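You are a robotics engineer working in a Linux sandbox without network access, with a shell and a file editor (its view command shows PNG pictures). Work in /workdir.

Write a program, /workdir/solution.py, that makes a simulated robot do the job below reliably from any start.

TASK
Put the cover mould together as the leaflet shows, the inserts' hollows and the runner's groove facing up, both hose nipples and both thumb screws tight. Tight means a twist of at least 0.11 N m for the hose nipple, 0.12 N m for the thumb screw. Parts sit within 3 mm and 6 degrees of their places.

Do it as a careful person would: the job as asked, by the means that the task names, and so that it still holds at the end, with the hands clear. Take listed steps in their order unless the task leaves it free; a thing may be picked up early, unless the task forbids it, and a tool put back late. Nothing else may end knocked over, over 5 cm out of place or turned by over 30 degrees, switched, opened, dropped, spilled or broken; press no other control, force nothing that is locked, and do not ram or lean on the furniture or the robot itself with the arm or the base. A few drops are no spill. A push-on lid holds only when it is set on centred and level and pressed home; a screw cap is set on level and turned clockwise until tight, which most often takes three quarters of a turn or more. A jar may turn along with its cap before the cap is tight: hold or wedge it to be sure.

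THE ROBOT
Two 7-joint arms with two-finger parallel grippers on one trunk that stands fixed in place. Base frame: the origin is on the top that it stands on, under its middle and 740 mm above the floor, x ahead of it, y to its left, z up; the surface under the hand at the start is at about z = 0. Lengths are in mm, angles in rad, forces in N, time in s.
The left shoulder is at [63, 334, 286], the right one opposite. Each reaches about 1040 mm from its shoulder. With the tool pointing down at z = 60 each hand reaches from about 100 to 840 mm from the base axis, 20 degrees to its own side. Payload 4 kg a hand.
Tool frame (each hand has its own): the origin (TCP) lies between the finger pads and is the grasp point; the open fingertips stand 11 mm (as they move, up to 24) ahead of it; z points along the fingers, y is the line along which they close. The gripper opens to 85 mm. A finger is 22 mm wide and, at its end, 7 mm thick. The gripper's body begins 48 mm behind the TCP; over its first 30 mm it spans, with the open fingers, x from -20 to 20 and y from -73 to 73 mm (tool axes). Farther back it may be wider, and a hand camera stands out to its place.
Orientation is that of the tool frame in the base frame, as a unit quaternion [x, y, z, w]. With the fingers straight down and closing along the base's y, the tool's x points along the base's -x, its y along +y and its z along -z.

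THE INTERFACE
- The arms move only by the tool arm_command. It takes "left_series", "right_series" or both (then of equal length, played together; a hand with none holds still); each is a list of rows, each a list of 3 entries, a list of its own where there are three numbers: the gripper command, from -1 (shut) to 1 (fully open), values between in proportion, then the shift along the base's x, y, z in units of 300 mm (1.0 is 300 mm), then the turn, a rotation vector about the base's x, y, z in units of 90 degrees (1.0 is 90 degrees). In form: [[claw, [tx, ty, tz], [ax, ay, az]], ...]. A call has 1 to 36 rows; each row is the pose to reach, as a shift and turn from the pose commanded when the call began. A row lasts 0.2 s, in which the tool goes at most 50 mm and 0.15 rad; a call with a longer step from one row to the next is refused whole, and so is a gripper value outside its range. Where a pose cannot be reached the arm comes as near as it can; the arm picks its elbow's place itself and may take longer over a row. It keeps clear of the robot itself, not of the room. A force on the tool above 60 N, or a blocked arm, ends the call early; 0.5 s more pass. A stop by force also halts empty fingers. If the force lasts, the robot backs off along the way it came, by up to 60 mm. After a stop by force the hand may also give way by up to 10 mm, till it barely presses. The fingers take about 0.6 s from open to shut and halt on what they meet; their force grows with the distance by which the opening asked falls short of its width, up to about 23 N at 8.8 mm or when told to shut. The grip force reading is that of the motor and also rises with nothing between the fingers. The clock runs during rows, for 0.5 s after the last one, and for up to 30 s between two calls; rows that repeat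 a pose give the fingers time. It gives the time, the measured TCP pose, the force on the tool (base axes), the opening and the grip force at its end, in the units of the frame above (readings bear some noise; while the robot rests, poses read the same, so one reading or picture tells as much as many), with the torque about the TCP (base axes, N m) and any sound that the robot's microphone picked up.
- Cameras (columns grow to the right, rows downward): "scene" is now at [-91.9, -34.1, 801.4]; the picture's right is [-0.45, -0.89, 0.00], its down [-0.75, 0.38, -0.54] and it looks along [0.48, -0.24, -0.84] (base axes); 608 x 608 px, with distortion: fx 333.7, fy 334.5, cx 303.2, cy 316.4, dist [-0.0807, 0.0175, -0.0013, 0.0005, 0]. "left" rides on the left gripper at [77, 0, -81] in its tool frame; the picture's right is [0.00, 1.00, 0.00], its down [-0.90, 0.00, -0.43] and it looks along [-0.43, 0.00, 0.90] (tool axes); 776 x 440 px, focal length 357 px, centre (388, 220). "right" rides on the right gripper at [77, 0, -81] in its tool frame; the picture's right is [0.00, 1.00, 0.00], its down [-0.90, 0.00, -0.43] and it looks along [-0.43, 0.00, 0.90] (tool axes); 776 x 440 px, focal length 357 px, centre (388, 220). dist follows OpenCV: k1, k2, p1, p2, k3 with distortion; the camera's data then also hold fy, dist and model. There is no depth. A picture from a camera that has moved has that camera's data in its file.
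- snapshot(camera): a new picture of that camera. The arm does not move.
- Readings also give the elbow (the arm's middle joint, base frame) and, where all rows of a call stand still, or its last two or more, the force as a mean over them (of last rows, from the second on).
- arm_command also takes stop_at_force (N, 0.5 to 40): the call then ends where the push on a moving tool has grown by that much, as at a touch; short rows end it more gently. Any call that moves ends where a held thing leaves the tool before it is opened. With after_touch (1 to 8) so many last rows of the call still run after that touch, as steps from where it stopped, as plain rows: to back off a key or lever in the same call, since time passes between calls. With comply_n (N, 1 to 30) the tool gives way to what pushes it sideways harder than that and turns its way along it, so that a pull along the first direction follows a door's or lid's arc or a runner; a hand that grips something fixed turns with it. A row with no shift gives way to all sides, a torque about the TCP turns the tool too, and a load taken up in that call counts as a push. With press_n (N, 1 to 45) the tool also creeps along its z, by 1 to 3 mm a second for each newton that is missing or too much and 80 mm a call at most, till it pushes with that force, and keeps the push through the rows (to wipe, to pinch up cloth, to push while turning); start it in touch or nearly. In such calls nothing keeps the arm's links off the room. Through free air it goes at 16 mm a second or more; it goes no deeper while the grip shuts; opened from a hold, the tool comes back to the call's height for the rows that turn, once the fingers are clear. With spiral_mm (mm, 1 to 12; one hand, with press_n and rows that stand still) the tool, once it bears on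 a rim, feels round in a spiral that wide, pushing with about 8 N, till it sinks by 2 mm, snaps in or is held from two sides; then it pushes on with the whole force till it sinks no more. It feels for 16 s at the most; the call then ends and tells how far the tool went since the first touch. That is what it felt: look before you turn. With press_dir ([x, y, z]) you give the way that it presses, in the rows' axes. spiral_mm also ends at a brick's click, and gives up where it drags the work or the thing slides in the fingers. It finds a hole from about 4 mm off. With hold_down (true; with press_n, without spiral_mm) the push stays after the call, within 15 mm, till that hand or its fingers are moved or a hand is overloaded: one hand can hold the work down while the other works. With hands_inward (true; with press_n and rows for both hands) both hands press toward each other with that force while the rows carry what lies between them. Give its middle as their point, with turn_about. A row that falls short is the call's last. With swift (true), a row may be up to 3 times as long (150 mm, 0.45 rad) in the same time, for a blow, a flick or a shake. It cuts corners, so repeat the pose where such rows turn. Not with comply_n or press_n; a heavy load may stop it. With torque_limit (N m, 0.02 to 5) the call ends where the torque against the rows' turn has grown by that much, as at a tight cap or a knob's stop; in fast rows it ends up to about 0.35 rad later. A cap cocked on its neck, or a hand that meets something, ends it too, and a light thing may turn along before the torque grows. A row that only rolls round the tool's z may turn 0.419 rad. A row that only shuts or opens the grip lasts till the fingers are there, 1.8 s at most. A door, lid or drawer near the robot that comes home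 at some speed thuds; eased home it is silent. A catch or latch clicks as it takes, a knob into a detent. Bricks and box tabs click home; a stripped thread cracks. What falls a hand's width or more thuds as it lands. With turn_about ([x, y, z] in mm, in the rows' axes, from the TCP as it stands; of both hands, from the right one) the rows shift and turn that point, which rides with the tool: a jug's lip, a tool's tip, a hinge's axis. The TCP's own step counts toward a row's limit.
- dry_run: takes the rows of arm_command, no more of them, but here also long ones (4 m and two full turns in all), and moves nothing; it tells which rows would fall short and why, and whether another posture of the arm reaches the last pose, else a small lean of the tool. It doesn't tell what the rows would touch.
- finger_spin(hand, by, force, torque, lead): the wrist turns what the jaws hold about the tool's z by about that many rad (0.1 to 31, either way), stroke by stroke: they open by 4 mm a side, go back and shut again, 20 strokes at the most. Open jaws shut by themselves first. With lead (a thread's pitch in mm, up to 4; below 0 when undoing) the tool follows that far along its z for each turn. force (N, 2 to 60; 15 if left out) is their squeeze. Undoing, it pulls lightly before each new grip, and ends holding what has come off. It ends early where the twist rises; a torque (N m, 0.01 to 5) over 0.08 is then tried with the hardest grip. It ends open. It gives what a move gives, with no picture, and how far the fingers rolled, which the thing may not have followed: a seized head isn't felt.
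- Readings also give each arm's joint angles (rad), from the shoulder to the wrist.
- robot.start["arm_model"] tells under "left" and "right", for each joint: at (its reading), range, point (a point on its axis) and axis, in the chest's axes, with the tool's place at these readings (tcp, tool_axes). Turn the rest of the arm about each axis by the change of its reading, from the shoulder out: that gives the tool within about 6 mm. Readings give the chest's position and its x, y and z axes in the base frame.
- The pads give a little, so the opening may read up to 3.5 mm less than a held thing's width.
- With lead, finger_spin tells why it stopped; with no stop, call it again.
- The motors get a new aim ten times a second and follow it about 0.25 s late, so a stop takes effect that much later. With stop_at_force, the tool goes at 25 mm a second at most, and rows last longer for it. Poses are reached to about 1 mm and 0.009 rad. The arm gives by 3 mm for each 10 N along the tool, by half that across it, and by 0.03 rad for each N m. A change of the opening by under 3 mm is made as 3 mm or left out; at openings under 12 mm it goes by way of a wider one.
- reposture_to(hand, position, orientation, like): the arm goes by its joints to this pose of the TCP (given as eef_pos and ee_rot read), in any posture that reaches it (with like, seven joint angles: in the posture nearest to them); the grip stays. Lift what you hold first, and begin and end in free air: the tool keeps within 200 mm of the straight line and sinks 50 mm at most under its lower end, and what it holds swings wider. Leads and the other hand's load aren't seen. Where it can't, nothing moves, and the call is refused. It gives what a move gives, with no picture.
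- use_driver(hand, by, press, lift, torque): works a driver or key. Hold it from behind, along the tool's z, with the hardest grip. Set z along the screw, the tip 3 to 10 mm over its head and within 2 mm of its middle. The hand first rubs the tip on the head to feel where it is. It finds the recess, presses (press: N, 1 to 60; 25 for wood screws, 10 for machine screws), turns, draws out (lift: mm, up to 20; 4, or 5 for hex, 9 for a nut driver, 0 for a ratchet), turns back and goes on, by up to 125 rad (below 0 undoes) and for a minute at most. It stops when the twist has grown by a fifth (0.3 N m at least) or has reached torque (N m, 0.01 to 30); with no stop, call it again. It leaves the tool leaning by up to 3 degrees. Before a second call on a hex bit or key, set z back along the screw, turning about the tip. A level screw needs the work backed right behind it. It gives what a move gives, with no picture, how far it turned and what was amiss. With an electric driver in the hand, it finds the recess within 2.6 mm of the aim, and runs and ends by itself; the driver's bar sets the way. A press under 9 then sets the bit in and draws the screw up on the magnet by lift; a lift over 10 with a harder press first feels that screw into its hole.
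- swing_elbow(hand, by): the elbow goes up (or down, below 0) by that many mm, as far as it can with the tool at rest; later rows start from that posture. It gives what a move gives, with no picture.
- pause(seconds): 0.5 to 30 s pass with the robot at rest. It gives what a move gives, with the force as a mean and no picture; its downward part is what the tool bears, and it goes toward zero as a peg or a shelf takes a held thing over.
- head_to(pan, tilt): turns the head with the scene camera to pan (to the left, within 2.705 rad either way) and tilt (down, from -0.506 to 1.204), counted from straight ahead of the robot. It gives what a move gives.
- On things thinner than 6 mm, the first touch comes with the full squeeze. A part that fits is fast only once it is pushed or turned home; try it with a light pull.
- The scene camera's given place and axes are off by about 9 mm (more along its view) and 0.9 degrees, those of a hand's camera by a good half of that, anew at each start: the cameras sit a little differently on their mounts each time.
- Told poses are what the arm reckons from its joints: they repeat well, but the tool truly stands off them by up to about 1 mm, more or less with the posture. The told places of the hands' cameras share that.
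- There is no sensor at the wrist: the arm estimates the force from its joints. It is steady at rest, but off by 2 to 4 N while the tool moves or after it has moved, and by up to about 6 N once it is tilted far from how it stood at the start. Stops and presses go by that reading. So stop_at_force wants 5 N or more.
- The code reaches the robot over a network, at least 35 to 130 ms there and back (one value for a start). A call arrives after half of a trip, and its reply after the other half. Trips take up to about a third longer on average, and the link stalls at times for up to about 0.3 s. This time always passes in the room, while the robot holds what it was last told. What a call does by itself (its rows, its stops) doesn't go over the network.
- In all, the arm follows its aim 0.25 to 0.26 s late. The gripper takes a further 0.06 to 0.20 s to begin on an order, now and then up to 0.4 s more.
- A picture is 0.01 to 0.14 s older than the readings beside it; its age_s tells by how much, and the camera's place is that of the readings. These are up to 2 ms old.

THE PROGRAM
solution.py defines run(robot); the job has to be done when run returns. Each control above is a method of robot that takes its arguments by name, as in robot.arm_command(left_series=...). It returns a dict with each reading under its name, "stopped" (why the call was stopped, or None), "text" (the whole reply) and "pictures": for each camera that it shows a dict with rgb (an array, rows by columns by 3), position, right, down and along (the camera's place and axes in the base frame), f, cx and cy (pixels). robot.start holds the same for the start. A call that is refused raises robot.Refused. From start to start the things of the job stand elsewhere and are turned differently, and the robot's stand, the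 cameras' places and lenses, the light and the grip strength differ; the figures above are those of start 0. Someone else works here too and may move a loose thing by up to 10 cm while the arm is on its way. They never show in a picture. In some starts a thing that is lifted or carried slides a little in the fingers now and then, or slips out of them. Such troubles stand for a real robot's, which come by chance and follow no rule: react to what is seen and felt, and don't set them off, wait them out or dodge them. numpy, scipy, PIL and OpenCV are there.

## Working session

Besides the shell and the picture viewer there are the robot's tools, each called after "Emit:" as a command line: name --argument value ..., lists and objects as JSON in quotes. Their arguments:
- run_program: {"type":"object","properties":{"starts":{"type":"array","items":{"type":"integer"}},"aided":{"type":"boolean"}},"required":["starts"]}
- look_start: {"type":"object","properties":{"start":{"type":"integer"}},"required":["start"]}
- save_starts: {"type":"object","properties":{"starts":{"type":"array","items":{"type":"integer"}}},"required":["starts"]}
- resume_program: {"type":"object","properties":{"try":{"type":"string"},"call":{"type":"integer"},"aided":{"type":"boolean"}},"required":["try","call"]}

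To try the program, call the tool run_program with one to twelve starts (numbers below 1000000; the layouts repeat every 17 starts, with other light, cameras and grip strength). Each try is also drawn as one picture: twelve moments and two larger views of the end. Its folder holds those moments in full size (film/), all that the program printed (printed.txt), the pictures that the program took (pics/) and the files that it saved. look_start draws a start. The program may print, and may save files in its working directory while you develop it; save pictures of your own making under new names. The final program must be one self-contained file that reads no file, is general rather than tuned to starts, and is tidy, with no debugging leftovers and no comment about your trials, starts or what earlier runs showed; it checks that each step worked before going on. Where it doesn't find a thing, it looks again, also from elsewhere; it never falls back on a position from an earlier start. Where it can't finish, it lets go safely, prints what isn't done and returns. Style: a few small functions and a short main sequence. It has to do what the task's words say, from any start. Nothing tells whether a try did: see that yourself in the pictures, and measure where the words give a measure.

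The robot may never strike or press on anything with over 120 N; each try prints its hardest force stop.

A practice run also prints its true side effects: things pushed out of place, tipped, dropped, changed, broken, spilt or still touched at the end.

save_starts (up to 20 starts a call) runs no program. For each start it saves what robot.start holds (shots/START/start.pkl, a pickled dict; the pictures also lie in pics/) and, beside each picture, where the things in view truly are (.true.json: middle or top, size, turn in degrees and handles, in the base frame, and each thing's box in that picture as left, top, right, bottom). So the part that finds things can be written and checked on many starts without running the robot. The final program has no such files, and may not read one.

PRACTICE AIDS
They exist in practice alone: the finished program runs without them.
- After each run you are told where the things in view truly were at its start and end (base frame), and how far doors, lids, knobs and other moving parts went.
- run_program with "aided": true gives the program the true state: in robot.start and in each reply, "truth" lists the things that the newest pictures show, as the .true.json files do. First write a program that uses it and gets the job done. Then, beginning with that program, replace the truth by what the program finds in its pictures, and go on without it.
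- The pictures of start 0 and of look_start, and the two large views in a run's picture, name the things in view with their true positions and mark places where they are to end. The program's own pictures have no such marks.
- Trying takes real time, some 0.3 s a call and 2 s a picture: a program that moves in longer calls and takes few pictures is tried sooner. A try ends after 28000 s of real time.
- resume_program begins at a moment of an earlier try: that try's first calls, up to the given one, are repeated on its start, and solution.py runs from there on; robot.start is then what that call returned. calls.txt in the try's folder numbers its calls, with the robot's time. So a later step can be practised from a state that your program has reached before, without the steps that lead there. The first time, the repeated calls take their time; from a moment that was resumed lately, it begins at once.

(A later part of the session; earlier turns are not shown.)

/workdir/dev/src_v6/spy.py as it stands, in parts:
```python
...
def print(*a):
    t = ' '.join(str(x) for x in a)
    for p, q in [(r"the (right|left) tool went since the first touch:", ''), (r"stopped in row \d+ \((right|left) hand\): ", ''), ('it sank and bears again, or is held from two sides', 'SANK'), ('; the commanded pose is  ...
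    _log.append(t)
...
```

```bash
cd /workdir; grep -n "top plate" runs/023_start86/log.txt | head; sed -n '/== top plate/,$p' runs/023_start86/log.txt | cut -c1-260 | head -110
```

```text
146:== top plate right [458.83 5.98 10. ] 1.0 lean 0.00 w 44 # 396
== top plate right [458.83 5.98 10. ] 1.0 lean 0.00 w 44 # 396
  pre [-0.44 1.26 0 0 0 -0.1 ] 0.92
  hand (([-0., -0., 0]), 0.84) (([ 0.13, -0.21, 0.15]), 0.89) 44.2 []
  host [-3.01 -2.99 0 ] 0.0 0
  pressed 8 [-0.3 0.07 0 -0.16 0 0.16] [0.1 0 1.3] 44.2
  host [ 0.27 0.06 -0.36] 0.86 9
  seat 0.0 [-1.01 -0.12 0.29] 0.88 []
== guide bush right [ 381.56 -310.34 9. ] 1.0 lean 0.00 w 27.6 # 412
  pre [-0.3 -0.05 0 0 0 0 ] 0.88
  hand (([ 0.02, 0 , 0 ]), 0.77) (([-0.75, 0.79, -1.07]), 0.76) 27.2 []
  host [0.13 0.27 0.12] 0.9 139
  pressed 8 [ 0.25 0.2 2.9 0.06 -0.1 0.15] [-0.5 0.1 7.1] 27.2
   #426 arm_command {'press_n': 15, 'spiral_mm': 2.5} 16.8s [' [1.3, -0.1, -0.2]']
  pressed 15 [ 1.75 0.1 2.5 -0.1 -0.06 -0.87] [0.8 1.7 6. ] 27.2
   #427 arm_command {'press_n': 15, 'spiral_mm': 2.5} 6.6s [' [-3.4, 1.4, 0.3]', 'SANK']
  pressed 15 [-1.85 1.1 2.7 -0.15 -0.88 0.46] [0.1 0.7 2.1] 27.2
  host [ 1.76 -1.02 -2. ] 0.83 108
  seat 0.0 [-0.33 0.39 0 ] 0.86 []
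== guide bush right [ 556.55 -323.54 9. ] 1.0 lean 0.00 w 27.6 # 430
  pre [-0.94 -0.57 0 0 0 0 ] 0.92
  hand (([0.39, 0 , 0 ]), 0.74) (([-0.16, 0.62, -0.61]), 0.75) 27.5 []
  host [ 2.12 -0.26 -2.22] 0.87 137
  pressed 8 [ 0.7 0.85 30.2 -0.06 0.15 0.04] [-1.6 -0.3 7.9] 27.5
   #445 arm_command {'press_n': 15, 'spiral_mm': 2.5} 16.8s [' [-1.1, -0.5, -0.4]']
  pressed 15 [-0.4 0.45 30.1 0.01 -0.25 -0.83] [ 0.7 -1.2 9.8] 27.2
   #446 arm_command {'press_n': 15, 'spiral_mm': 2.5} 16.8s [' [-1.3, -0.2, 0.0]']
  pressed 15 [-1.9 0.05 29.8 -0.14 -0.31 -0.83] [ 0.6 -0.9 10. ] 27.2
  hand (([-0.17, 0 , 0 ]), 0.78) (([ 0.7 , -0.95, 1.03]), 0.77) 27.2 []
  host [ 1.68 -0.4 -1.77] 0.91 149
  pressed 8 [ 0.02 0.8 29.6 0.09 0.21 0.27] [-1.1 -0.5 7.2] 27.2
   #451 arm_command {'press_n': 15, 'spiral_mm': 2.5} 16.8s [' [-0.9, -0.6, 0.1]']
  pressed 15 [-0.88 -0.2 29.9 0.16 -0.19 -1. ] [ 0.6 -0.8 8.7] 27.2
   #452 arm_command {'press_n': 15, 'spiral_mm': 2.5} 8.0s [' [-3.5, -0.6, -29.7]', 'SANK']
  pressed 15 [-4.18 -0.4 0 0.93 -1.02 -0.03] [0.2 0.1 3.6] 27.2
  host [ 0.4 1. -0.25] 0.9 125
  seat 0.0 [-0.39 -0.22 0 ] 0.93 []
== guide bush right [ 54.58 -99.57 9. ] 1.0 lean 0.30 w 27.6 # 455
  pre [-0.25 -0.03 0 0 0 0 ] 0.79
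  hand (([0.22, 0 , 0 ]), 0.5) (([-3.87, 5.22, -3.43]), 0.65) 27.5 []
  SLID
  host [ 0.69 0.92 -0.29] 0.94 91
  hand (([-0.05, 0 , 0 ]), 0.67) (([ 0.41, -0.56, 0.14]), 0.69) 27.5 []
  host [ 0.38 1.02 -0.21] 0.91 95
  pressed 8 [-0.01 0.29 26.02 -0.18 0.07 0.42] [-0.6 1.1 7.5] 27.5
   #472 arm_command {'press_n': 15, 'spiral_mm': 2.5} 6.5s [' [-1.5, -0.2, -8.4]', 'SANK']
  pressed 15 [-1.21 0.09 17.92 0.43 -0.33 -0.02] [-1. 1.3 1.7] 27.2
  pressed 11 [-0.81 0.69 16.52 0.61 -0.72 -0.12] [-1. -0.1 11.5] 27.2
  hand (([ 1.55, 0 , 0 ]), 0.24) (([ 1.34, -4.77, -17.19]), 0.79) 27.2 []
  SLID
  host [0.18 0.93 0.02] 0.87 90
Setback: the guide bush doesn't go in
TROUBLE [ 348.1 -100. 126.4] 27.2 # 479
   #483 arm_command {'stop_at_force': 5} 2.3s ["TOUCH"]
  found guide bush [439.76 -17.47 9. ] [0 0 1.] 0.73 []
  inspect guide bush 1.3 0.70 291
  inspect guide bush 0.4 0.75 274
== guide bush right [439.76 -17.47 9. ] 1.0 lean 0.00 w 27.6 # 511
  pre [-0.06 0.41 0 0 0 0 ] 0.89
  hand (([ 0.12, 0 , 0 ]), 0.73) (([-0.71, 0.66, -1.67]), 0.77) 27.5 []
  host [ 0.34 0.62 -0.04] 0.86 102
  pressed 8 [ 1.56 -2.43 21.1 -0.21 -0.14 -0.07] [ 2.5 -5.5 6.3] 27.5
   #525 arm_command {'press_n': 15, 'spiral_mm': 2.5} 3.3s [' [3.8, -7.9, -12.9]', 'SANK']
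  pressed 15 [ 5.36 -10.03 8.2 -0.1 0.06 0.02] [1. 0.8 2.3] 27.5
  pressed 11 [ 5.76 -9.93 8. -0.1 0.06 0.02] [-0.2 -0.2 10.5] 27.5
  hand (([-0.03, 0 , 0 ]), 0.79) (([-0.73, 0.64, -1.16]), 0.78) 27.5 []
  host [0.17 2.04 0.22] 0.81 94
  pressed 8 [ 1.96 -2.1 23.2 -0.25 0.01 -0.29] [-0.3 -3.7 7.6] 27.5
   #531 arm_command {'press_n': 15, 'spiral_mm': 2.5} 3.7s [' [3.8, -9.8, -15.1]', 'SANK']
  pressed 15 [ 5.66 -12.1 8.1 0.45 -0.13 -0.45] [-1.4 1.4 2.5] 27.5
  pressed 11 [ 6.16 -11.9 7.8 0.45 -0.13 -0.45] [-2.6 0.4 10.6] 27.5
  hand (([-0.2, 0 , 0 ]), 0.8) (([-0.88, 0.62, -1.32]), 0.8) 27.5 []
  host [0.78 2.31 0.31] 0.77 93
  pressed 8 [ 2.19 -3.55 21.5 -0.27 -0.24 -0.16] [ 1.6 -4.5 6.4] 27.5
   #537 arm_command {'press_n': 15, 'spiral_mm': 2.5} 3.4s [' [3.3, -9.5, -13.3]', 'SANK']
  pressed 15 [ 5.49 -12.95 8.1 0.45 -0.13 0 ] [-2. 0.6 1.5] 27.5
  pressed 11 [ 6.19 -12.55 7.9 0.3 -0.17 0 ] [-3.2 -0.3 10.2] 27.5
Setback: the guide bush doesn't go in
TROUBLE [346.2 -93.5 120. ] 27.5 # 539
   #543 arm_command {'stop_at_force': 5} 2.3s ["TOUCH"]
  found guide bush [440.14 -18.26 9. ] [0 0 1.] 0.69 []
  inspect guide bush 1.9 0.81 293
  inspect guide bush 1.8 0.78 275
== guide bush right [440.14 -18.26 9. ] 1.0 lean 0.00 w 27.6 # 571
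  pre [-0.5 0.13 0 0 0 0 ] 0.88
  hand (([ 0.34, 0 , 0 ]), 0.76) (([-0.66, 0.98, -1.67]), 0.73) 28.2 []
  host [0.24 1.95 0.41] 0.78 93
  pressed 8 [ 1.56 -2.61 22.4 -0.37 -0.19 -0.25] [ 1.6 -5. 6.3] 28.2
   #585 arm_command {'press_n': 15, 'spiral_mm': 2.5} 3.6s [' [2.6, -9.5, -14.0]', 'SANK']
  pressed 15 [ 4.16 -12.41 8.3 0.7 0.78 0.11] [-1.8 -0.1 1.8] 28.2
  pressed 11 [ 4.96 -12.31 8. 0.75 0.62 0.16] [-3.1 -1.2 10.1] 28.2
  hand (([ 0.39, 0 , 0 ]), 0.76) (([-0.13, 0.41, -1.1 ]), 0.74) 28.2 []
  host [0.29 2.39 0.5 ] 0.81 96
  pressed 8 [ 1.88 -2.41 22.8 -0.73 -0.37 0.08] [ 0.6 -5.8 9.2] 28.2
   #591 arm_command {'press_n': 15, 'spiral_mm': 2.5} 3.7s [' [1.6, -10.4, -14.5]', 'SANK']
  pressed 15 [ 3.58 -13.01 8.3 0.61 -0.08 -0.33] [-2.2 0.6 2.2] 28.2
  pressed 11 [ 4.08 -12.81 8.1 0.61 -0.08 -0.33] [-3.3 -0.4 10.7] 28.2
  hand (([ 0.21, 0 , 0 ]), 0.76) (([-0.49, 0.62, -1.36]), 0.8) 28.2 []
  host [0.63 2.55 0.48] 0.83 105
  pressed 8 [ 1.02 -3.14 22.9 -0.21 -0.14 0.03] [ 1.5 -4.2 6.9] 28.2
   #597 arm_command {'press_n': 15, 'spiral_mm': 2.5} 3.6s [' [2.5, -9.8, -14.5]', 'SANK']
  pressed 15 [ 3.42 -13.14 8.4 1.17 -0.01 0.03] [-0.2 0.2 1.9] 28.2
  pressed 11 [ 4.32 -12.94 7.8 1.17 -0.01 0.03] [-1.9 -1.3 12.3] 28.2
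Setback: the guide bush doesn't go in
TROUBLE [347.4 -93.1 119. ] 27.5 # 599
   #603 arm_command {'stop_at_force': 5} 2.2s ["TOUCH"]
  found guide bush [439.85 -18.44 9. ] [0 0 1.] 0.77 []
  inspect guide bush 2.6 0.72 288
  host [0 2.79 0.68] 0.73 316
  examined guide bush [ 0.67 -0.62 -0.1 -0.44 -1.78 -0.05] 0.85 []
  inspect guide bush 1.8 0.71 275
```

```bash
cd /workdir/runs; for r in 01[5-9]* 02*; do [ -f $r/log.txt ] && awk -v r=$r '/^==/{h=$0} /^  hand/{p=$0} /SLID/{print "--- " r " " substr(h,1,70); print substr(p,1,110); n=4; next} n>0 && /pressed|Setback|hand/{print substr($0,1,100); n--; if ($0 ~ /pressed|Setback/) n=0}' $r/log.txt; done 2>/dev/null | head -150
```

```text
--- 017_start31 == top plate right [ 459.62 -190.07 10. ] 1.0 lean 0.00 w 44 # 511
  hand (([0.48, 0 , 0 ]), 0.13) (([0.04, 6.98, 0.02]), 0.95) 44.0 [(([0.6, 0.6, 7.7]), 0)]
  pressed {} [ 0.16 -0.09 0.42 0.02 0.16 0.22] [-2.4 -1.8 2.5] 44.0
--- 017_start31 == guide bush right [ 487.1 -434.06 9. ] 1.0 lean 0.20 w 27.6 # 527
  hand (([ 0.02, 0 , 0 ]), 0.63) (([-3.79, 4.33, -3.61]), 0.78) 28.0 [(([-0.02, -0.42, 1.01]), 0)]
  hand (([ 0.03, 0 , 0 ]), 0.71) (([ 1.88, -2.03, 1.49]), 0.76) 28.0 [(([ 3.09, -0.22, -3.31]), 4)]
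  pressed {} [-0.14 -0.53 -1.06 0.08 0.07 0.11] [-3.1 -1.6 -0.2] 27.2
--- 017_start35 == cavity insert right [126.43 15.58 16.19] 1.0 lean 0.00 w 20 # 125
  hand (([ 0.48, 0 , 0 ]), 0.25) (([0.12, 8.51, 0.77]), 0.94) 19.9 [(([-0.1 , 0.05, 8.71]), 1)]
  pressed {} [ 0.18 -0.06 0.41 0.2 0 -0.04] [-0.3 -0.3 6. ] 19.9
--- 017_start35 == hose nipple left [160.93 20.09 11.77] 0.0 lean 1.00 w 22.2 # 280
  hand (([ 0.82, 0 , 0 ]), 0.79) (([-1.15, 2.08, -2.71]), 0.98) 21.6 [(([-0.88, -0.08, 1.54]), 3)]
  pressed {} [-0.33 -0.13 -0.15 0.02 0 -0.02] [-1.7 -5.4 7.6] 21.6
--- 017_start37 == cavity insert right [ 341.16 -231.86 20.85] 1.0 lean 0.45 w 20 # 21
  hand (([ 0.52, 0 , 0 ]), 0.35) (([-1.37, 5.84, -8.53]), 0.82) 20.0 [(([-0.88, 0.48, 6.47]), 10)]
  hand (([ 0.19, 0 , 0 ]), 0.79) (([ 0.1 , 0.36, -0.53]), 0.84) 20.0 [(([0.8 , 0.65, 0.55]), 2)]
  pressed {} [ 0.02 0.29 1.11 -0.08 -0.39 0.1 ] [2.2 3.2 4.3] 20.0
--- 017_start37 == thumb screw right [ 303.19 -596.84 15. ] 1.0 lean 0.10 w 18.2 # 556
  hand (([ 0.02, 0 , 0 ]), 0.61) (([-1.66, 1.84, -0.63]), 0.74) 18.0 []
  pressed {} [ 0.22 -0.72 8.89 0.08 0 -0.02] [-1.2 -0.9 7.8] 18.0
--- 017_start37 == thumb screw right [ 402.65 -639.83 15. ] 1.0 lean 0.20 w 18.2 # 620
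  hand (([-0.35, 0 , 0 ]), 0.62) (([-2.56, 2.24, -1.37]), 0.78) 18.0 []
  pressed {} [ 0.08 -0.74 9.02 -0.06 -0.3 -0.07] [-1. -0.1 8.6] 18.0
--- 017_start38 == guide bush right [ 527.8 -901.26 9. ] 1.0 lean 0.20 w 27.6 # 452
  hand (([0.07, 0 , 0 ]), 0.62) (([-3.96, 4.77, -2.67]), 0.76) 26.8 [(([-0.52, 0.37, 1.31]), 0)]
  pressed {} [ 0.68 -0.19 26.09 0.07 -0.46 0.32] [-0.3 0.8 7.5] 26.8
--- 019_start36 == thumb screw right [ 144.57 -393.35 15. ] 1.0 lean 0.80 w 18.2 # 593
  hand (([0.29, 0 , 0 ]), 0.7) (([-0.69, 1.7 , 1.61]), 0.86) 18.0 []
  pressed {} [-0.05 -0.19 -1.88 0.41 -0.31 -0.11] [-1.4 -2.2 8.9] 18.0
--- 019_start41 == locating ring right [ 546.29 -290.48 5. ] 1.0 lean 0.00 w 57.4 # 68
  hand (([ 2.04, 0 , 0 ]), 0.5) (([ 0.94, 2.59, -0.56]), 0.97) 57.1 [(([0.55, 0.15, 3.4 ]), 0)]
  pressed {} [ 0.37 0.31 0.72 -0.11 -0.01 0.22] [0.1 1. 8.3] 57.1
--- 019_start50 == guide bush right [ 361.57 -451.81 9. ] 1.0 lean 0.30 w 27.6 # 383
  hand (([ 0.25, 0 , 0 ]), 0.65) (([-2.15, 3.29, -2.31]), 0.79) 27.6 [(([-0.73, 0.4 , 0.21]), 0)]
  pressed {} [-0.71 -0.62 -3.07 -0.19 -0.02 -0.29] [0.8 0 8.9] 27.2
--- 021_start63 == guide bush right [ 393.62 -444.69 9. ] 1.0 lean 0.20 w 27.6 # 372
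  hand (([-0.22, 0 , 0 ]), 0.62) (([-3.41, 3.77, -3.47]), 0.76) 27.2 []
  hand (([ 0.03, 0 , 0 ]), 0.7) (([ 0.43, -0.46, 0.31]), 0.73) 27.2 []
  pressed 8 [-0.07 0.32 27.1 -0.07 -0.25 0.26] [1. 0.5 7.3] 27.2
--- 021_start63 == guide bush right [ 184.63 -534.49 9. ] 1.0 lean 0.10 w 27.6 # 407
  hand (([0.5, 0 , 0 ]), 0.61) (([-0.84, 1.59, -2.75]), 0.76) 28.1 []
  pressed 8 [ 0.52 0.01 -0.82 -0.16 -0.01 0.06] [ 1.6 -2.3 7. ] 28.1
--- 021_start63 == guide bush right [ 109.9 -483.76 9. ] 1.0 lean 0.30 w 27.6 # 425
  hand (([-0.01, 0 , 0 ]), 0.59) (([-3.17, 4.09, -3.23]), 0.7) 27.2 []
  hand (([ 0.02, 0 , 0 ]), 0.65) (([ 0.17, -0.17, -0.12]), 0.66) 27.2 []
  pressed 8 [ 0.96 0.29 27.58 0.18 -0.26 -0.14] [0.9 0.7 7.4] 27.2
--- 021_start63 == sprue bush right [ 227.87 -405.6 15. ] 1.0 lean 0.20 w 24 # 446
  hand (([0.12, 0 , 0 ]), 0.61) (([-1.66, 2.5 , -0.09]), 0.78) 24.0 []
  hand (([-0., -0., 0]), 0.77) (([ 0.04, -0.07, -0.11]), 0.77) 24.0 []
  pressed 8 [-0.33 0.11 18.17 -0.22 -0.15 -0.25] [ 0 -0.6 6.7] 24.0
--- 021_start63 == thumb screw right [ 440.09 -219.08 9.46] -0.0 lean 0.80 w 18.2 # 58
  hand (([ 0.19, 0 , 0 ]), 0.44) (([-0.62, 0.93, -2.03]), 0.63) 17.6 []
  pressed 8 [ 0.36 0.17 1.11 -0.01 0.08 0.14] [ 1. -2. 7.] 17.6
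--- 021_start65 == runner bar right [ 161.96 -160.09 15. ] 1.0 lean 0.20 w 56 # 59
  hand (([ 0.26, 0 , 0 ]), 0.59) (([-1.29, 1.46, -1.41]), 0.72) 56.0 []
  pressed 8 [ 0.38 0.55 16.79 -0.02 -0.13 0.28] [-0.6 -0.5 6.5] 56.0
--- 021_start65 == cavity insert right [386.76 -53.27 15.16] 1.0 lean 0.00 w 20 # 165
  hand (([ 0.39, 0 , 0 ]), 0.61) (([-0.38, 2.72, 0.56]), 0.97) 19.9 []
  pressed 8 [-0.06 0.33 0.39 0.17 0.24 0.03] [0.8 0.7 2.5] 19.9
--- 021_start65 == hose nipple left [179.29 -39.88 10.26] 0.1 lean 1.00 w 22.2 # 319
  hand (([-0.73, 0 , 0 ]), 0.55) (([-0.4 , -0.51, -4.83]), 0.97) 21.7 []
  hand (([-0.03, 0 , 0 ]), 0.97) (([-0.12, 0.09, -0.24]), 0.97) 21.7 []
  pressed 8 [ 0.02 0.05 0.44 -0.05 0.22 -0.23] [-3.4 0.2 9.5] 21.7
--- 021_start65 == guide bush right [ 456.14 -530.9 9. ] 1.0 lean 0.20 w 27.6 # 478
  hand (([-0.16, 0 , 0 ]), 0.65) (([-3.37, 3.89, -3.24]), 0.77) 27.6 []
  pressed 8 [ 0.75 0.42 26.99 -0.17 0.29 -0.14] [0.5 0.6 7.5] 27.6
--- 021_start67 == guide bush right [ 361.81 -452.13 9. ] 1.0 lean 0.30 w 27.6 # 412
  hand (([0.38, 0 , 0 ]), 0.61) (([-1.62, 2.93, -1.28]), 0.77) 27.6 []
  pressed 8 [0 0.11 27.67 -0.24 0 -0.21] [0 0.6 6. ] 27.3
--- 021_start69 == hose nipple left [160.59 19.8 12.31] -0.0 lean 1.00 w 22.2 # 280
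  hand (([1.32, 0 , 0 ]), 0.66) (([-1.3 , 3. , 0.34]), 0.98) 21.7 []
  pressed 8 [-0.13 -0.37 -0.51 0.03 0.06 0.1 ] [0.2 3.8 7.5] 21.3
--- 021_start72 == cavity insert right [ 223.77 -318.92 15. ] 1.0 lean 0.30 w 20 # 118
  hand (([0.18, 0 , 0 ]), 0.66) (([-0.26, -0.86, 2.3 ]), 0.8) 19.8 []
  pressed 8 [ 0.22 -0.09 1.23 0.19 0.05 0.06] [0.8 0 2.8] 19.8
--- 021_start72 == cavity insert right [ 370.79 -301.32 15.69] 1.0 lean 0.00 w 20 # 19
  hand (([-0.58, 0 , 0 ]), 0.48) (([-0.92, 0.96, 2.41]), 0.92) 19.8 []
  pressed 8 [-0.38 -0.12 0.13 0.1 -0.08 -0.06] [1.2 1.3 3.2] 19.8
--- 021_start72 == top plate right [ 400.8 -517.87 10. ] 1.0 lean 0.00 w 44 # 392
  hand (([-0.18, 0 , 0 ]), 0.06) (([-0.41, 6.91, 0.44]), 0.85) 44.2 []
  pressed 8 [ 0.14 0.21 0.29 -0.27 0 0.06] [1.8 0.9 1.2] 44.2
--- 021_start72 == guide bush right [ 34.81 -842.79 9. ] 1.0 lean 0.20 w 27.6 # 422
  hand (([0.39, 0 , 0 ]), 0.5) (([-0.06, 1.66, 2.76]), 0.75) 27.2 []
  hand (([-0.02, 0 , 0 ]), 0.75) (([-0.1 , 0.12, -0.08]), 0.78) 27.2 []
  pressed 8 [-0.17 0.06 -0.06 0.16 -0.1 0.27] [ 0.7 -0.3 6.2] 27.2
--- 021_start72 == guide bush right [ 449.61 -820.48 9. ] 1.0 lean 0.00 w 27.6 # 440
  hand (([ 0.1, 0 , 0 ]), 0.65) (([-1.79, 1.97, -3.61]), 0.78) 27.2 []
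  hand (([ 0.02, 0 , 0 ]), 0.77) (([ 0.07, -0.06, -0.01]), 0.78) 27.2 []
  pressed 8 [-0.19 -0.26 -1.46 -0.18 -0.02 -0.07] [ 0.6 -0.7 7.9] 26.9
--- 021_start72 == thumb screw right [ 123.94 -531.31 15. ] 1.0 lean 0.20 w 18.2 # 605
  hand (([ 0.04, 0 , 0 ]), 0.63) (([-2.1 , 2.33, -1.05]), 0.75) 17.9 []
  pressed 8 [-0.44 -0.55 8.72 0.02 -0.39 -0.13] [ 0.1 -0.7 7.9] 17.9
--- 021_start74 == cavity insert right [ 190.16 -327.44 15. ] 1.0 lean 0.80 w 20 # 137
  hand (([ 1.01, 0 , 0 ]), 0.61) (([1.31, 0.4 , 4.85]), 0.83) 19.8 []
  hand (([-0., 0., 0]), 0.85) (([ 0.03, -0.48, -2.97]), 0.89) 19.8 []
  pressed 8 [-0.2 0.06 8.01 0.7 0.04 -0.31] [-1.2 0.9 4.7] 19.8
--- 021_start74 == guide bush right [ 91.1 -737.99 9. ] 1.0 lean 0.00 w 27.6 # 435
  hand (([0.73, 0 , 0 ]), 0.65) (([-1.44, 2.36, -3.66]), 0.77) 27.5 []
  hand (([-0.04, 0 , 0 ]), 0.69) (([ 0.88, -0.91, 1.26]), 0.72) 27.5 []
  pressed 8 [-0.03 -0.27 -1.52 -0.24 0.14 0.21] [ 0.2 -2.2 7. ] 27.5
--- 021_start74 == thumb screw right [ 347.85 -854.9 15. ] 1.0 lean 0.30 w 18.2 # 566
  hand (([-0.1, 0 , 0 ]), 0.65) (([-1.98, 2.43, -0.44]), 0.83) 17.9 []
  pressed 8 [-0.1 0.21 9.02 0.14 0.03 -0.13] [ 1. -1.5 7.6] 17.9
--- 023_start68 == guide bush right [ 397.18 -453.14 9. ] 1.0 lean 0.20 w 27.6 # 448
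  hand (([0.25, 0 , 0 ]), 0.66) (([-1.9 , 2.74, -3.04]), 0.8) 28.1 []
  hand (([-0.03, 0 , 0 ]), 0.69) (([-0.16, 0.14, -0.22]), 0.7) 28.1 []
  pressed 8 [ 0.08 0.12 12.35 -0.22 0 0.05] [ 1.2 -2.3 2.3] 28.1
--- 023_start76 == guide pillar right [ 310.88 -612.75 34. ] 1.0 lean 0.00 w 14 # 323
  hand (([-0.63, 0 , 0 ]), 0.66) (([ 0.88, -1.34, 0.49]), 0.79) 14.0 []
  pressed 8 [ 0.14 0.35 3.53 -0.17 0.04 0.04] [-0.8 2. 9.4] 13.7
--- 023_start77 == top plate right [456.71 -0.83 10. ] 1.0 lean 0.00 w 44 # 396
  hand (([ 0.57, 0 , 0 ]), 0.24) (([0.59, 4.88, 0.28]), 0.92) 44.1 []
  pressed 8 [ 0.45 -0.23 0.72 0.28 0 0.03] [-1.8 -0.6 2.9] 44.1
--- 023_start80 == guide bush right [ 393.08 -443.93 9. ] 1.0 lean 0.20 w 27.6 # 376
  hand (([-0.11, 0 , 0 ]), 0.62) (([-3.18, 3.56, -3.3 ]), 0.79) 27.2 []
  pressed 8 [ 0.3 -0.5 27.51 -0.27 0.17 -0.13] [-0.8 -2.3 7.6] 27.2
--- 023_start86 == guide bush right [ 54.58 -99.57 9. ] 1.0 lean 0.30 w 27.6 # 455
  hand (([0.22, 0 , 0 ]), 0.5) (([-3.87, 5.22, -3.43]), 0.65) 27.5 []
  hand (([-0.05, 0 , 0 ]), 0.67) (([ 0.41, -0.56, 0.14]), 0.69) 27.5 []
  pressed 8 [-0.01 0.29 26.02 -0.18 0.07 0.42] [-0.6 1.1 7.5] 27.5
--- 023_start86 == guide bush right [ 54.58 -99.57 9. ] 1.0 lean 0.30 w 27.6 # 455
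  hand (([ 1.55, 0 , 0 ]), 0.24) (([ 1.34, -4.77, -17.19]), 0.79) 27.2 []
Setback: the guide bush doesn't go in
```

```bash
cd /workdir/runs; python3 - <<'E'
import glob,re,collections,numpy as np
D=collections.defaultdict(list)
for f in sorted(glob.glob('01[6-9]*/log.txt')+glob.glob('02*/log.txt')):
    cur=None;seq=None
    for l in open(f):
        if l.startswith('=='): cur=' '.join(l.split()[1:3])
        m=re.match(r'\s+pressed (\d+) \[([^\]]*)\] \[([^\]]*)\]',l)
        if m:
            v=[float(x) for x in m[2].split()]; F=[float(x) for x in m[3].split()]
            if m[1]=='8': seq=[]; D[cur].append((f[:11],seq))
            seq.append((int(m[1]),v[2],F[2]))
for k,v in D.items():
    z=np.array([s[0][1] for _,s in v]); ok=z[z<1.7]
    print(k,len(z),'ok',len(ok),'mean %.2f sd %.2f min %.2f'%(ok.mean(),ok.std(),ok.min()))
    for f,s in v:
        if s[0][1]>=1.7 and f!='023_start86': print('    ',f,s)
E
```

```text
runner bar 20 ok 17 mean 0.37 sd 0.16 min 0.09
     021_start61 [(8, 18.1, 5.6), (15, 0.4, -0.9)]
     021_start65 [(8, 16.79, 6.5), (15, -0.91, -0.7)]
cavity insert 80 ok 72 mean 0.33 sd 0.25 min -0.40
     021_start60 [(8, 6.5, -3.1), (11, 0.7, 8.0)]
     021_start65 [(8, 5.65, 0.7), (11, 0.45, 9.7)]
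     021_start65 [(8, 1.9, 0.4), (11, 0.5, 9.3)]
     021_start67 [(8, 4.81, -1.6), (11, 0.31, 6.5)]
     021_start71 [(8, 2.71, -1.2), (11, 0.61, 8.1)]
     021_start74 [(8, 8.01, 4.7), (15, 0.41, -3.8)]
     023_start68 [(8, 3.75, -0.9), (11, 0.55, 6.2)]
     023_start76 [(8, 3.29, -0.5), (11, 0.79, 6.7)]
hose nipple 40 ok 39 mean 0.28 sd 0.32 min -0.51
     023_start75 [(8, 1.85, 5.9), (15, 0.85, 8.5)]
guide pillar 80 ok 72 mean 0.42 sd 0.26 min 0.00
     021_start61 [(8, 2.4, 6.8), (15, 2.2, -1.0), (11, 2.1, 11.8)]
     021_start65 [(8, 2.97, 2.1), (11, 0.27, 9.8)]
     021_start65 [(8, 4.7, 2.2), (11, 0.3, 10.3)]
     021_start67 [(8, 2.45, 1.3), (11, 0.25, 8.9)]
     021_start71 [(8, 2.43, 1.7), (11, 0.23, 10.1)]
     021_start72 [(8, 1.7, 6.2), (15, 1.4, 9.1)]
     023_start76 [(8, 3.53, 9.4), (15, 3.13, 7.3), (15, 2.53, 10.2)]
     023_start80 [(8, 18.01, 7.4), (15, 1.71, 2.1), (11, 1.61, 10.9)]
top plate 21 ok 17 mean 0.33 sd 0.20 min 0.00
     021_start65 [(8, 4.7, -2.3), (11, 0.5, 5.1)]
     021_start67 [(8, 3.6, -4.3), (11, 0.5, 8.0)]
     023_start77 [(8, 5.6, 2.9), (11, 5.6, 5.7), (11, 5.6, 6.0)]
     023_start84 [(8, 3.4, -3.2), (11, 0.1, 5.3)]
guide bush 97 ok 58 mean 0.69 sd 0.55 min -1.52
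     021_start61 [(8, 2.4, 7.7), (15, 0.6, 5.8)]
     021_start61 [(8, 2.4, 7.5), (15, 2.4, -0.5), (11, 1.5, 10.7)]
     021_start63 [(8, 27.1, 7.3), (15, -3.1, 4.9)]
     021_start63 [(8, 27.58, 7.4), (15, -2.12, 4.7)]
     021_start65 [(8, 26.99, 7.5), (15, -3.21, 5.9)]
     021_start65 [(8, 2.2, -0.2), (11, 0.6, 9.7)]
     021_start65 [(8, 7.3, 2.0), (11, 1.0, 9.6)]
     021_start67 [(8, 27.67, 6.0), (15, -1.83, 4.1)]
     021_start67 [(8, 9.3, 2.4), (11, 0.4, 10.7)]
     021_start71 [(8, 4.98, 1.2), (11, 0.88, 11.6)]
     023_start66 [(8, 4.63, 1.6), (11, 0.83, 11.9)]
     023_start68 [(8, 12.35, 2.3), (11, -2.25, 8.9)]
     023_start75 [(8, 3.2, 3.0), (11, 0.5, 9.0)]
     023_start80 [(8, 27.51, 7.6), (15, -2.59, 3.9)]
     023_start80 [(8, 3.2, 2.2), (11, 0.8, 12.2)]
     023_start80 [(8, 4.55, 1.9), (11, 0.65, 15.1)]
     023_start84 [(8, 4.12, 2.0), (11, 0.52, 12.1)]
sprue bush 18 ok 16 mean 0.74 sd 0.69 min -1.83
     021_start63 [(8, 18.17, 6.7), (15, -1.33, 2.2)]
     023_start80 [(8, 2.79, 2.0), (11, 0.99, 10.7)]
locating ring 18 ok 18 mean 0.36 sd 0.27 min 0.00
thumb screw 35 ok 33 mean 0.18 sd 0.35 min -0.21
     021_start72 [(8, 8.72, 7.9), (15, -3.98, 1.5)]
     021_start74 [(8, 9.02, 7.6), (15, -1.38, -0.8)]
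```

```bash
cd /workdir; sed -n '/== top plate/,$p' runs/023_start77/log.txt | cut -c1-200 | grep -v inspect | head -70
```

```text
== top plate right [456.71 -0.83 10. ] 1.0 lean 0.00 w 44 # 396
  pre [ 0.62 0.7 0 0 0 -0.02] 0.87
  hand (([ 0.43, 0 , 0 ]), 0.9) (([ 0.57, -0.31, 0.01]), 0.91) 44.1 []
  host [-3.01 -2.99 0 ] 0.0 0
  pressed 8 [ 0.13 0.64 5.6 -0.24 -0.08 -0.07] [0 1. 2.9] 44.1
  pressed 11 [ 0.13 0.64 5.6 -0.24 -0.08 -0.07] [-0.2 0.4 5.7] 44.1
  pressed 11 [ 0.13 0.74 5.6 -0.24 -0.08 0.01] [-0.3 0.7 6. ] 44.1
  hand (([ 0.57, 0 , 0 ]), 0.24) (([0.59, 4.88, 0.28]), 0.92) 44.1 []
  SLID
  host [-3.01 -2.99 0 ] 0.0 0
  pressed 8 [ 0.45 -0.23 0.72 0.28 0 0.03] [-1.8 -0.6 2.9] 44.1
  host [ 0.28 -0.6 -0.1 ] 0.87 10
  seat 0.0 [ 0.21 -0.34 -0.07] 0.92 []
== guide bush right [ 393.57 -217.33 9. ] 1.0 lean 0.00 w 27.6 # 416
  pre [-0.39 0.24 0 0 0 0 ] 0.93
  hand (([-0., -0., 0]), 0.75) (([-0.63, 0.79, -2.14]), 0.8) 28.1 []
  host [-0.21 0.26 0.03] 0.77 109
  pressed 8 [0 -0.14 0.9 -0.1 -0.06 0.07] [-1.8 -0.8 6.9] 28.1
  host [-0.48 0 0.31] 0.73 86
  seat 0.0 [-0.52 0.41 0 ] 0.82 []
== guide bush right [ 528.87 -300.85 9. ] 1.0 lean 0.00 w 27.6 # 432
  pre [-0.54 0.23 0 0 0 0 ] 0.9
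   #440 arm_command {} 0.5s ['the held thing left the tool']
MISS [ 0.15 -0.11 -19.76 0 0 0 ] [ 0.08 0.65 0.03 1.74 -0.03 0.75 -0.7 ]
Setback: the held thing left the tool
TROUBLE [ 528.4 -300.9 81.2] 0.0 # 440
  found guide bush [ 547.98 -258.33 9. ] [0 0 1.] 0.69 []
== guide bush right [ 436.46 -283.86 9. ] 1.0 lean 0.00 w 27.6 # 467
  pre [-0.6 0.13 0 0 0 0 ] 0.91
  hand (([-0.03, 0 , 0 ]), 0.78) (([ 0.39, -0.61, 1.8 ]), 0.81) 28.1 []
  host [-0.12 0.62 -0.05] 0.87 136
  pressed 8 [ 0.36 0.01 0.6 -0.04 -0.11 -0.2 ] [-1.1 -1.4 7.6] 28.1
  host [-0.25 0.82 -0.43] 0.85 115
  seat 0.0 [-0.39 -0.28 0 ] 0.91 []
== guide bush right [203.15 -92.67 9. ] 1.0 lean 0.00 w 27.6 # 483
  pre [-0.49 0.32 0 0 0 0 ] 0.92
  hand (([ 0.21, 0 , 0 ]), 0.81) (([-1.52, 1.78, -2.85]), 0.89) 28.1 []
  host [ 0.22 -0.13 -0.15] 0.86 100
  pressed 8 [ 0.01 0.5 1. -0.1 0.06 -0.02] [-0.9 0.2 7.4] 28.1
  host [ 0.24 0.17 -0.07] 0.79 73
  seat 0.0 [-0.01 -0.08 0 ] 0.81 []
== guide bush right [ 547.98 -258.33 9. ] 1.0 lean 0.00 w 27.6 # 499
  pre [-3.32 -1.59 0 0 0 0 ] 0.47
Setback: the grip on the guide bush reads 22 mm
TROUBLE [ 548.7 -261.6 34.3] 21.5 # 505
  found guide bush [ 549.26 -258.63 9. ] [0 0 1.] 0.68 []
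== guide bush right [ 549.26 -258.63 9. ] 1.0 lean 0.00 w 27.6 # 532
  pre [-3.11 0.08 0 0 0 0 ] 0.38
Setback: the guide bush is no longer where it was
TROUBLE [ 549. -258.6 80.6] 42.0 # 536
  found guide bush [ 549.37 -258.48 9. ] [0 0 1.] 0.65 []
== guide bush right [ 549.37 -258.48 9. ] 1.0 lean 0.00 w 27.6 # 562
  pre [-3.39 0.12 0 0 0 0 ] 0.4
Setback: the guide bush is no longer where it was
TROUBLE [ 549.1 -258.7 80.4] 41.5 # 566
   ? [ 546. -262.] 581 [('guide bush*', 0.87), ('guide bush', 0.69), ('guide bush*', 0.38)]
   ? [ 546. -262.] 581 [('guide bush*', 0.87), ('guide bush', 0.69), ('guide bush*', 0.38)]
   ? [ 553. -260.] 632 [('guide bush*', 0.87), ('guide bush', 0.69), ('guide bush*', 0.39)]
  comb guide bush [ 549.33 -258.63 9.08] [0 -0.01 -1. ] 0.88 535 535 []
  seek guide bush None []
   ? [266. 533.] 551 [('guide bush', 0.37)]
   ? [ 546. -260.] 619 [('guide bush*', 0.69), ('guide bush', 0.62), ('guide bush*', 0.42)]
   ? [ 546. -260.] 611 [('guide bush*', 0.7), ('guide bush', 0.62), ('guide bush*', 0.42)]
   ? [ 548. -250.] 752 [('guide bush*', 0.69), ('guide bush', 0.62), ('guide bush*', 0.44)]
   ? [266. 407.] 472 [('guide bush*', 0.34), ('guide bush*', 0.31), ('guide bush', 0.24)]
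   ? [266. 438.] 493 [('guide bush*', 0.37), ('guide bush*', 0.36), ('guide bush', 0.21)]
   ? [456. 429.] 63 [('guide bush*', 0.29), ('guide bush*', 0.24), ('guide bush', 0.19)]
   ? [266. 533.] 551 [('guide bush*', 0.48), ('guide bush*', 0.4), ('guide bush', 0.37)]
   ? [447. 398.] 62 [('guide bush*', 0.3), ('guide bush*', 0.27), ('guide bush', 0.17)]
   ? [283. 398.] 57 [('guide bush*', 0.34), ('guide bush*', 0.25), ('guide bush', 0.23)]
```

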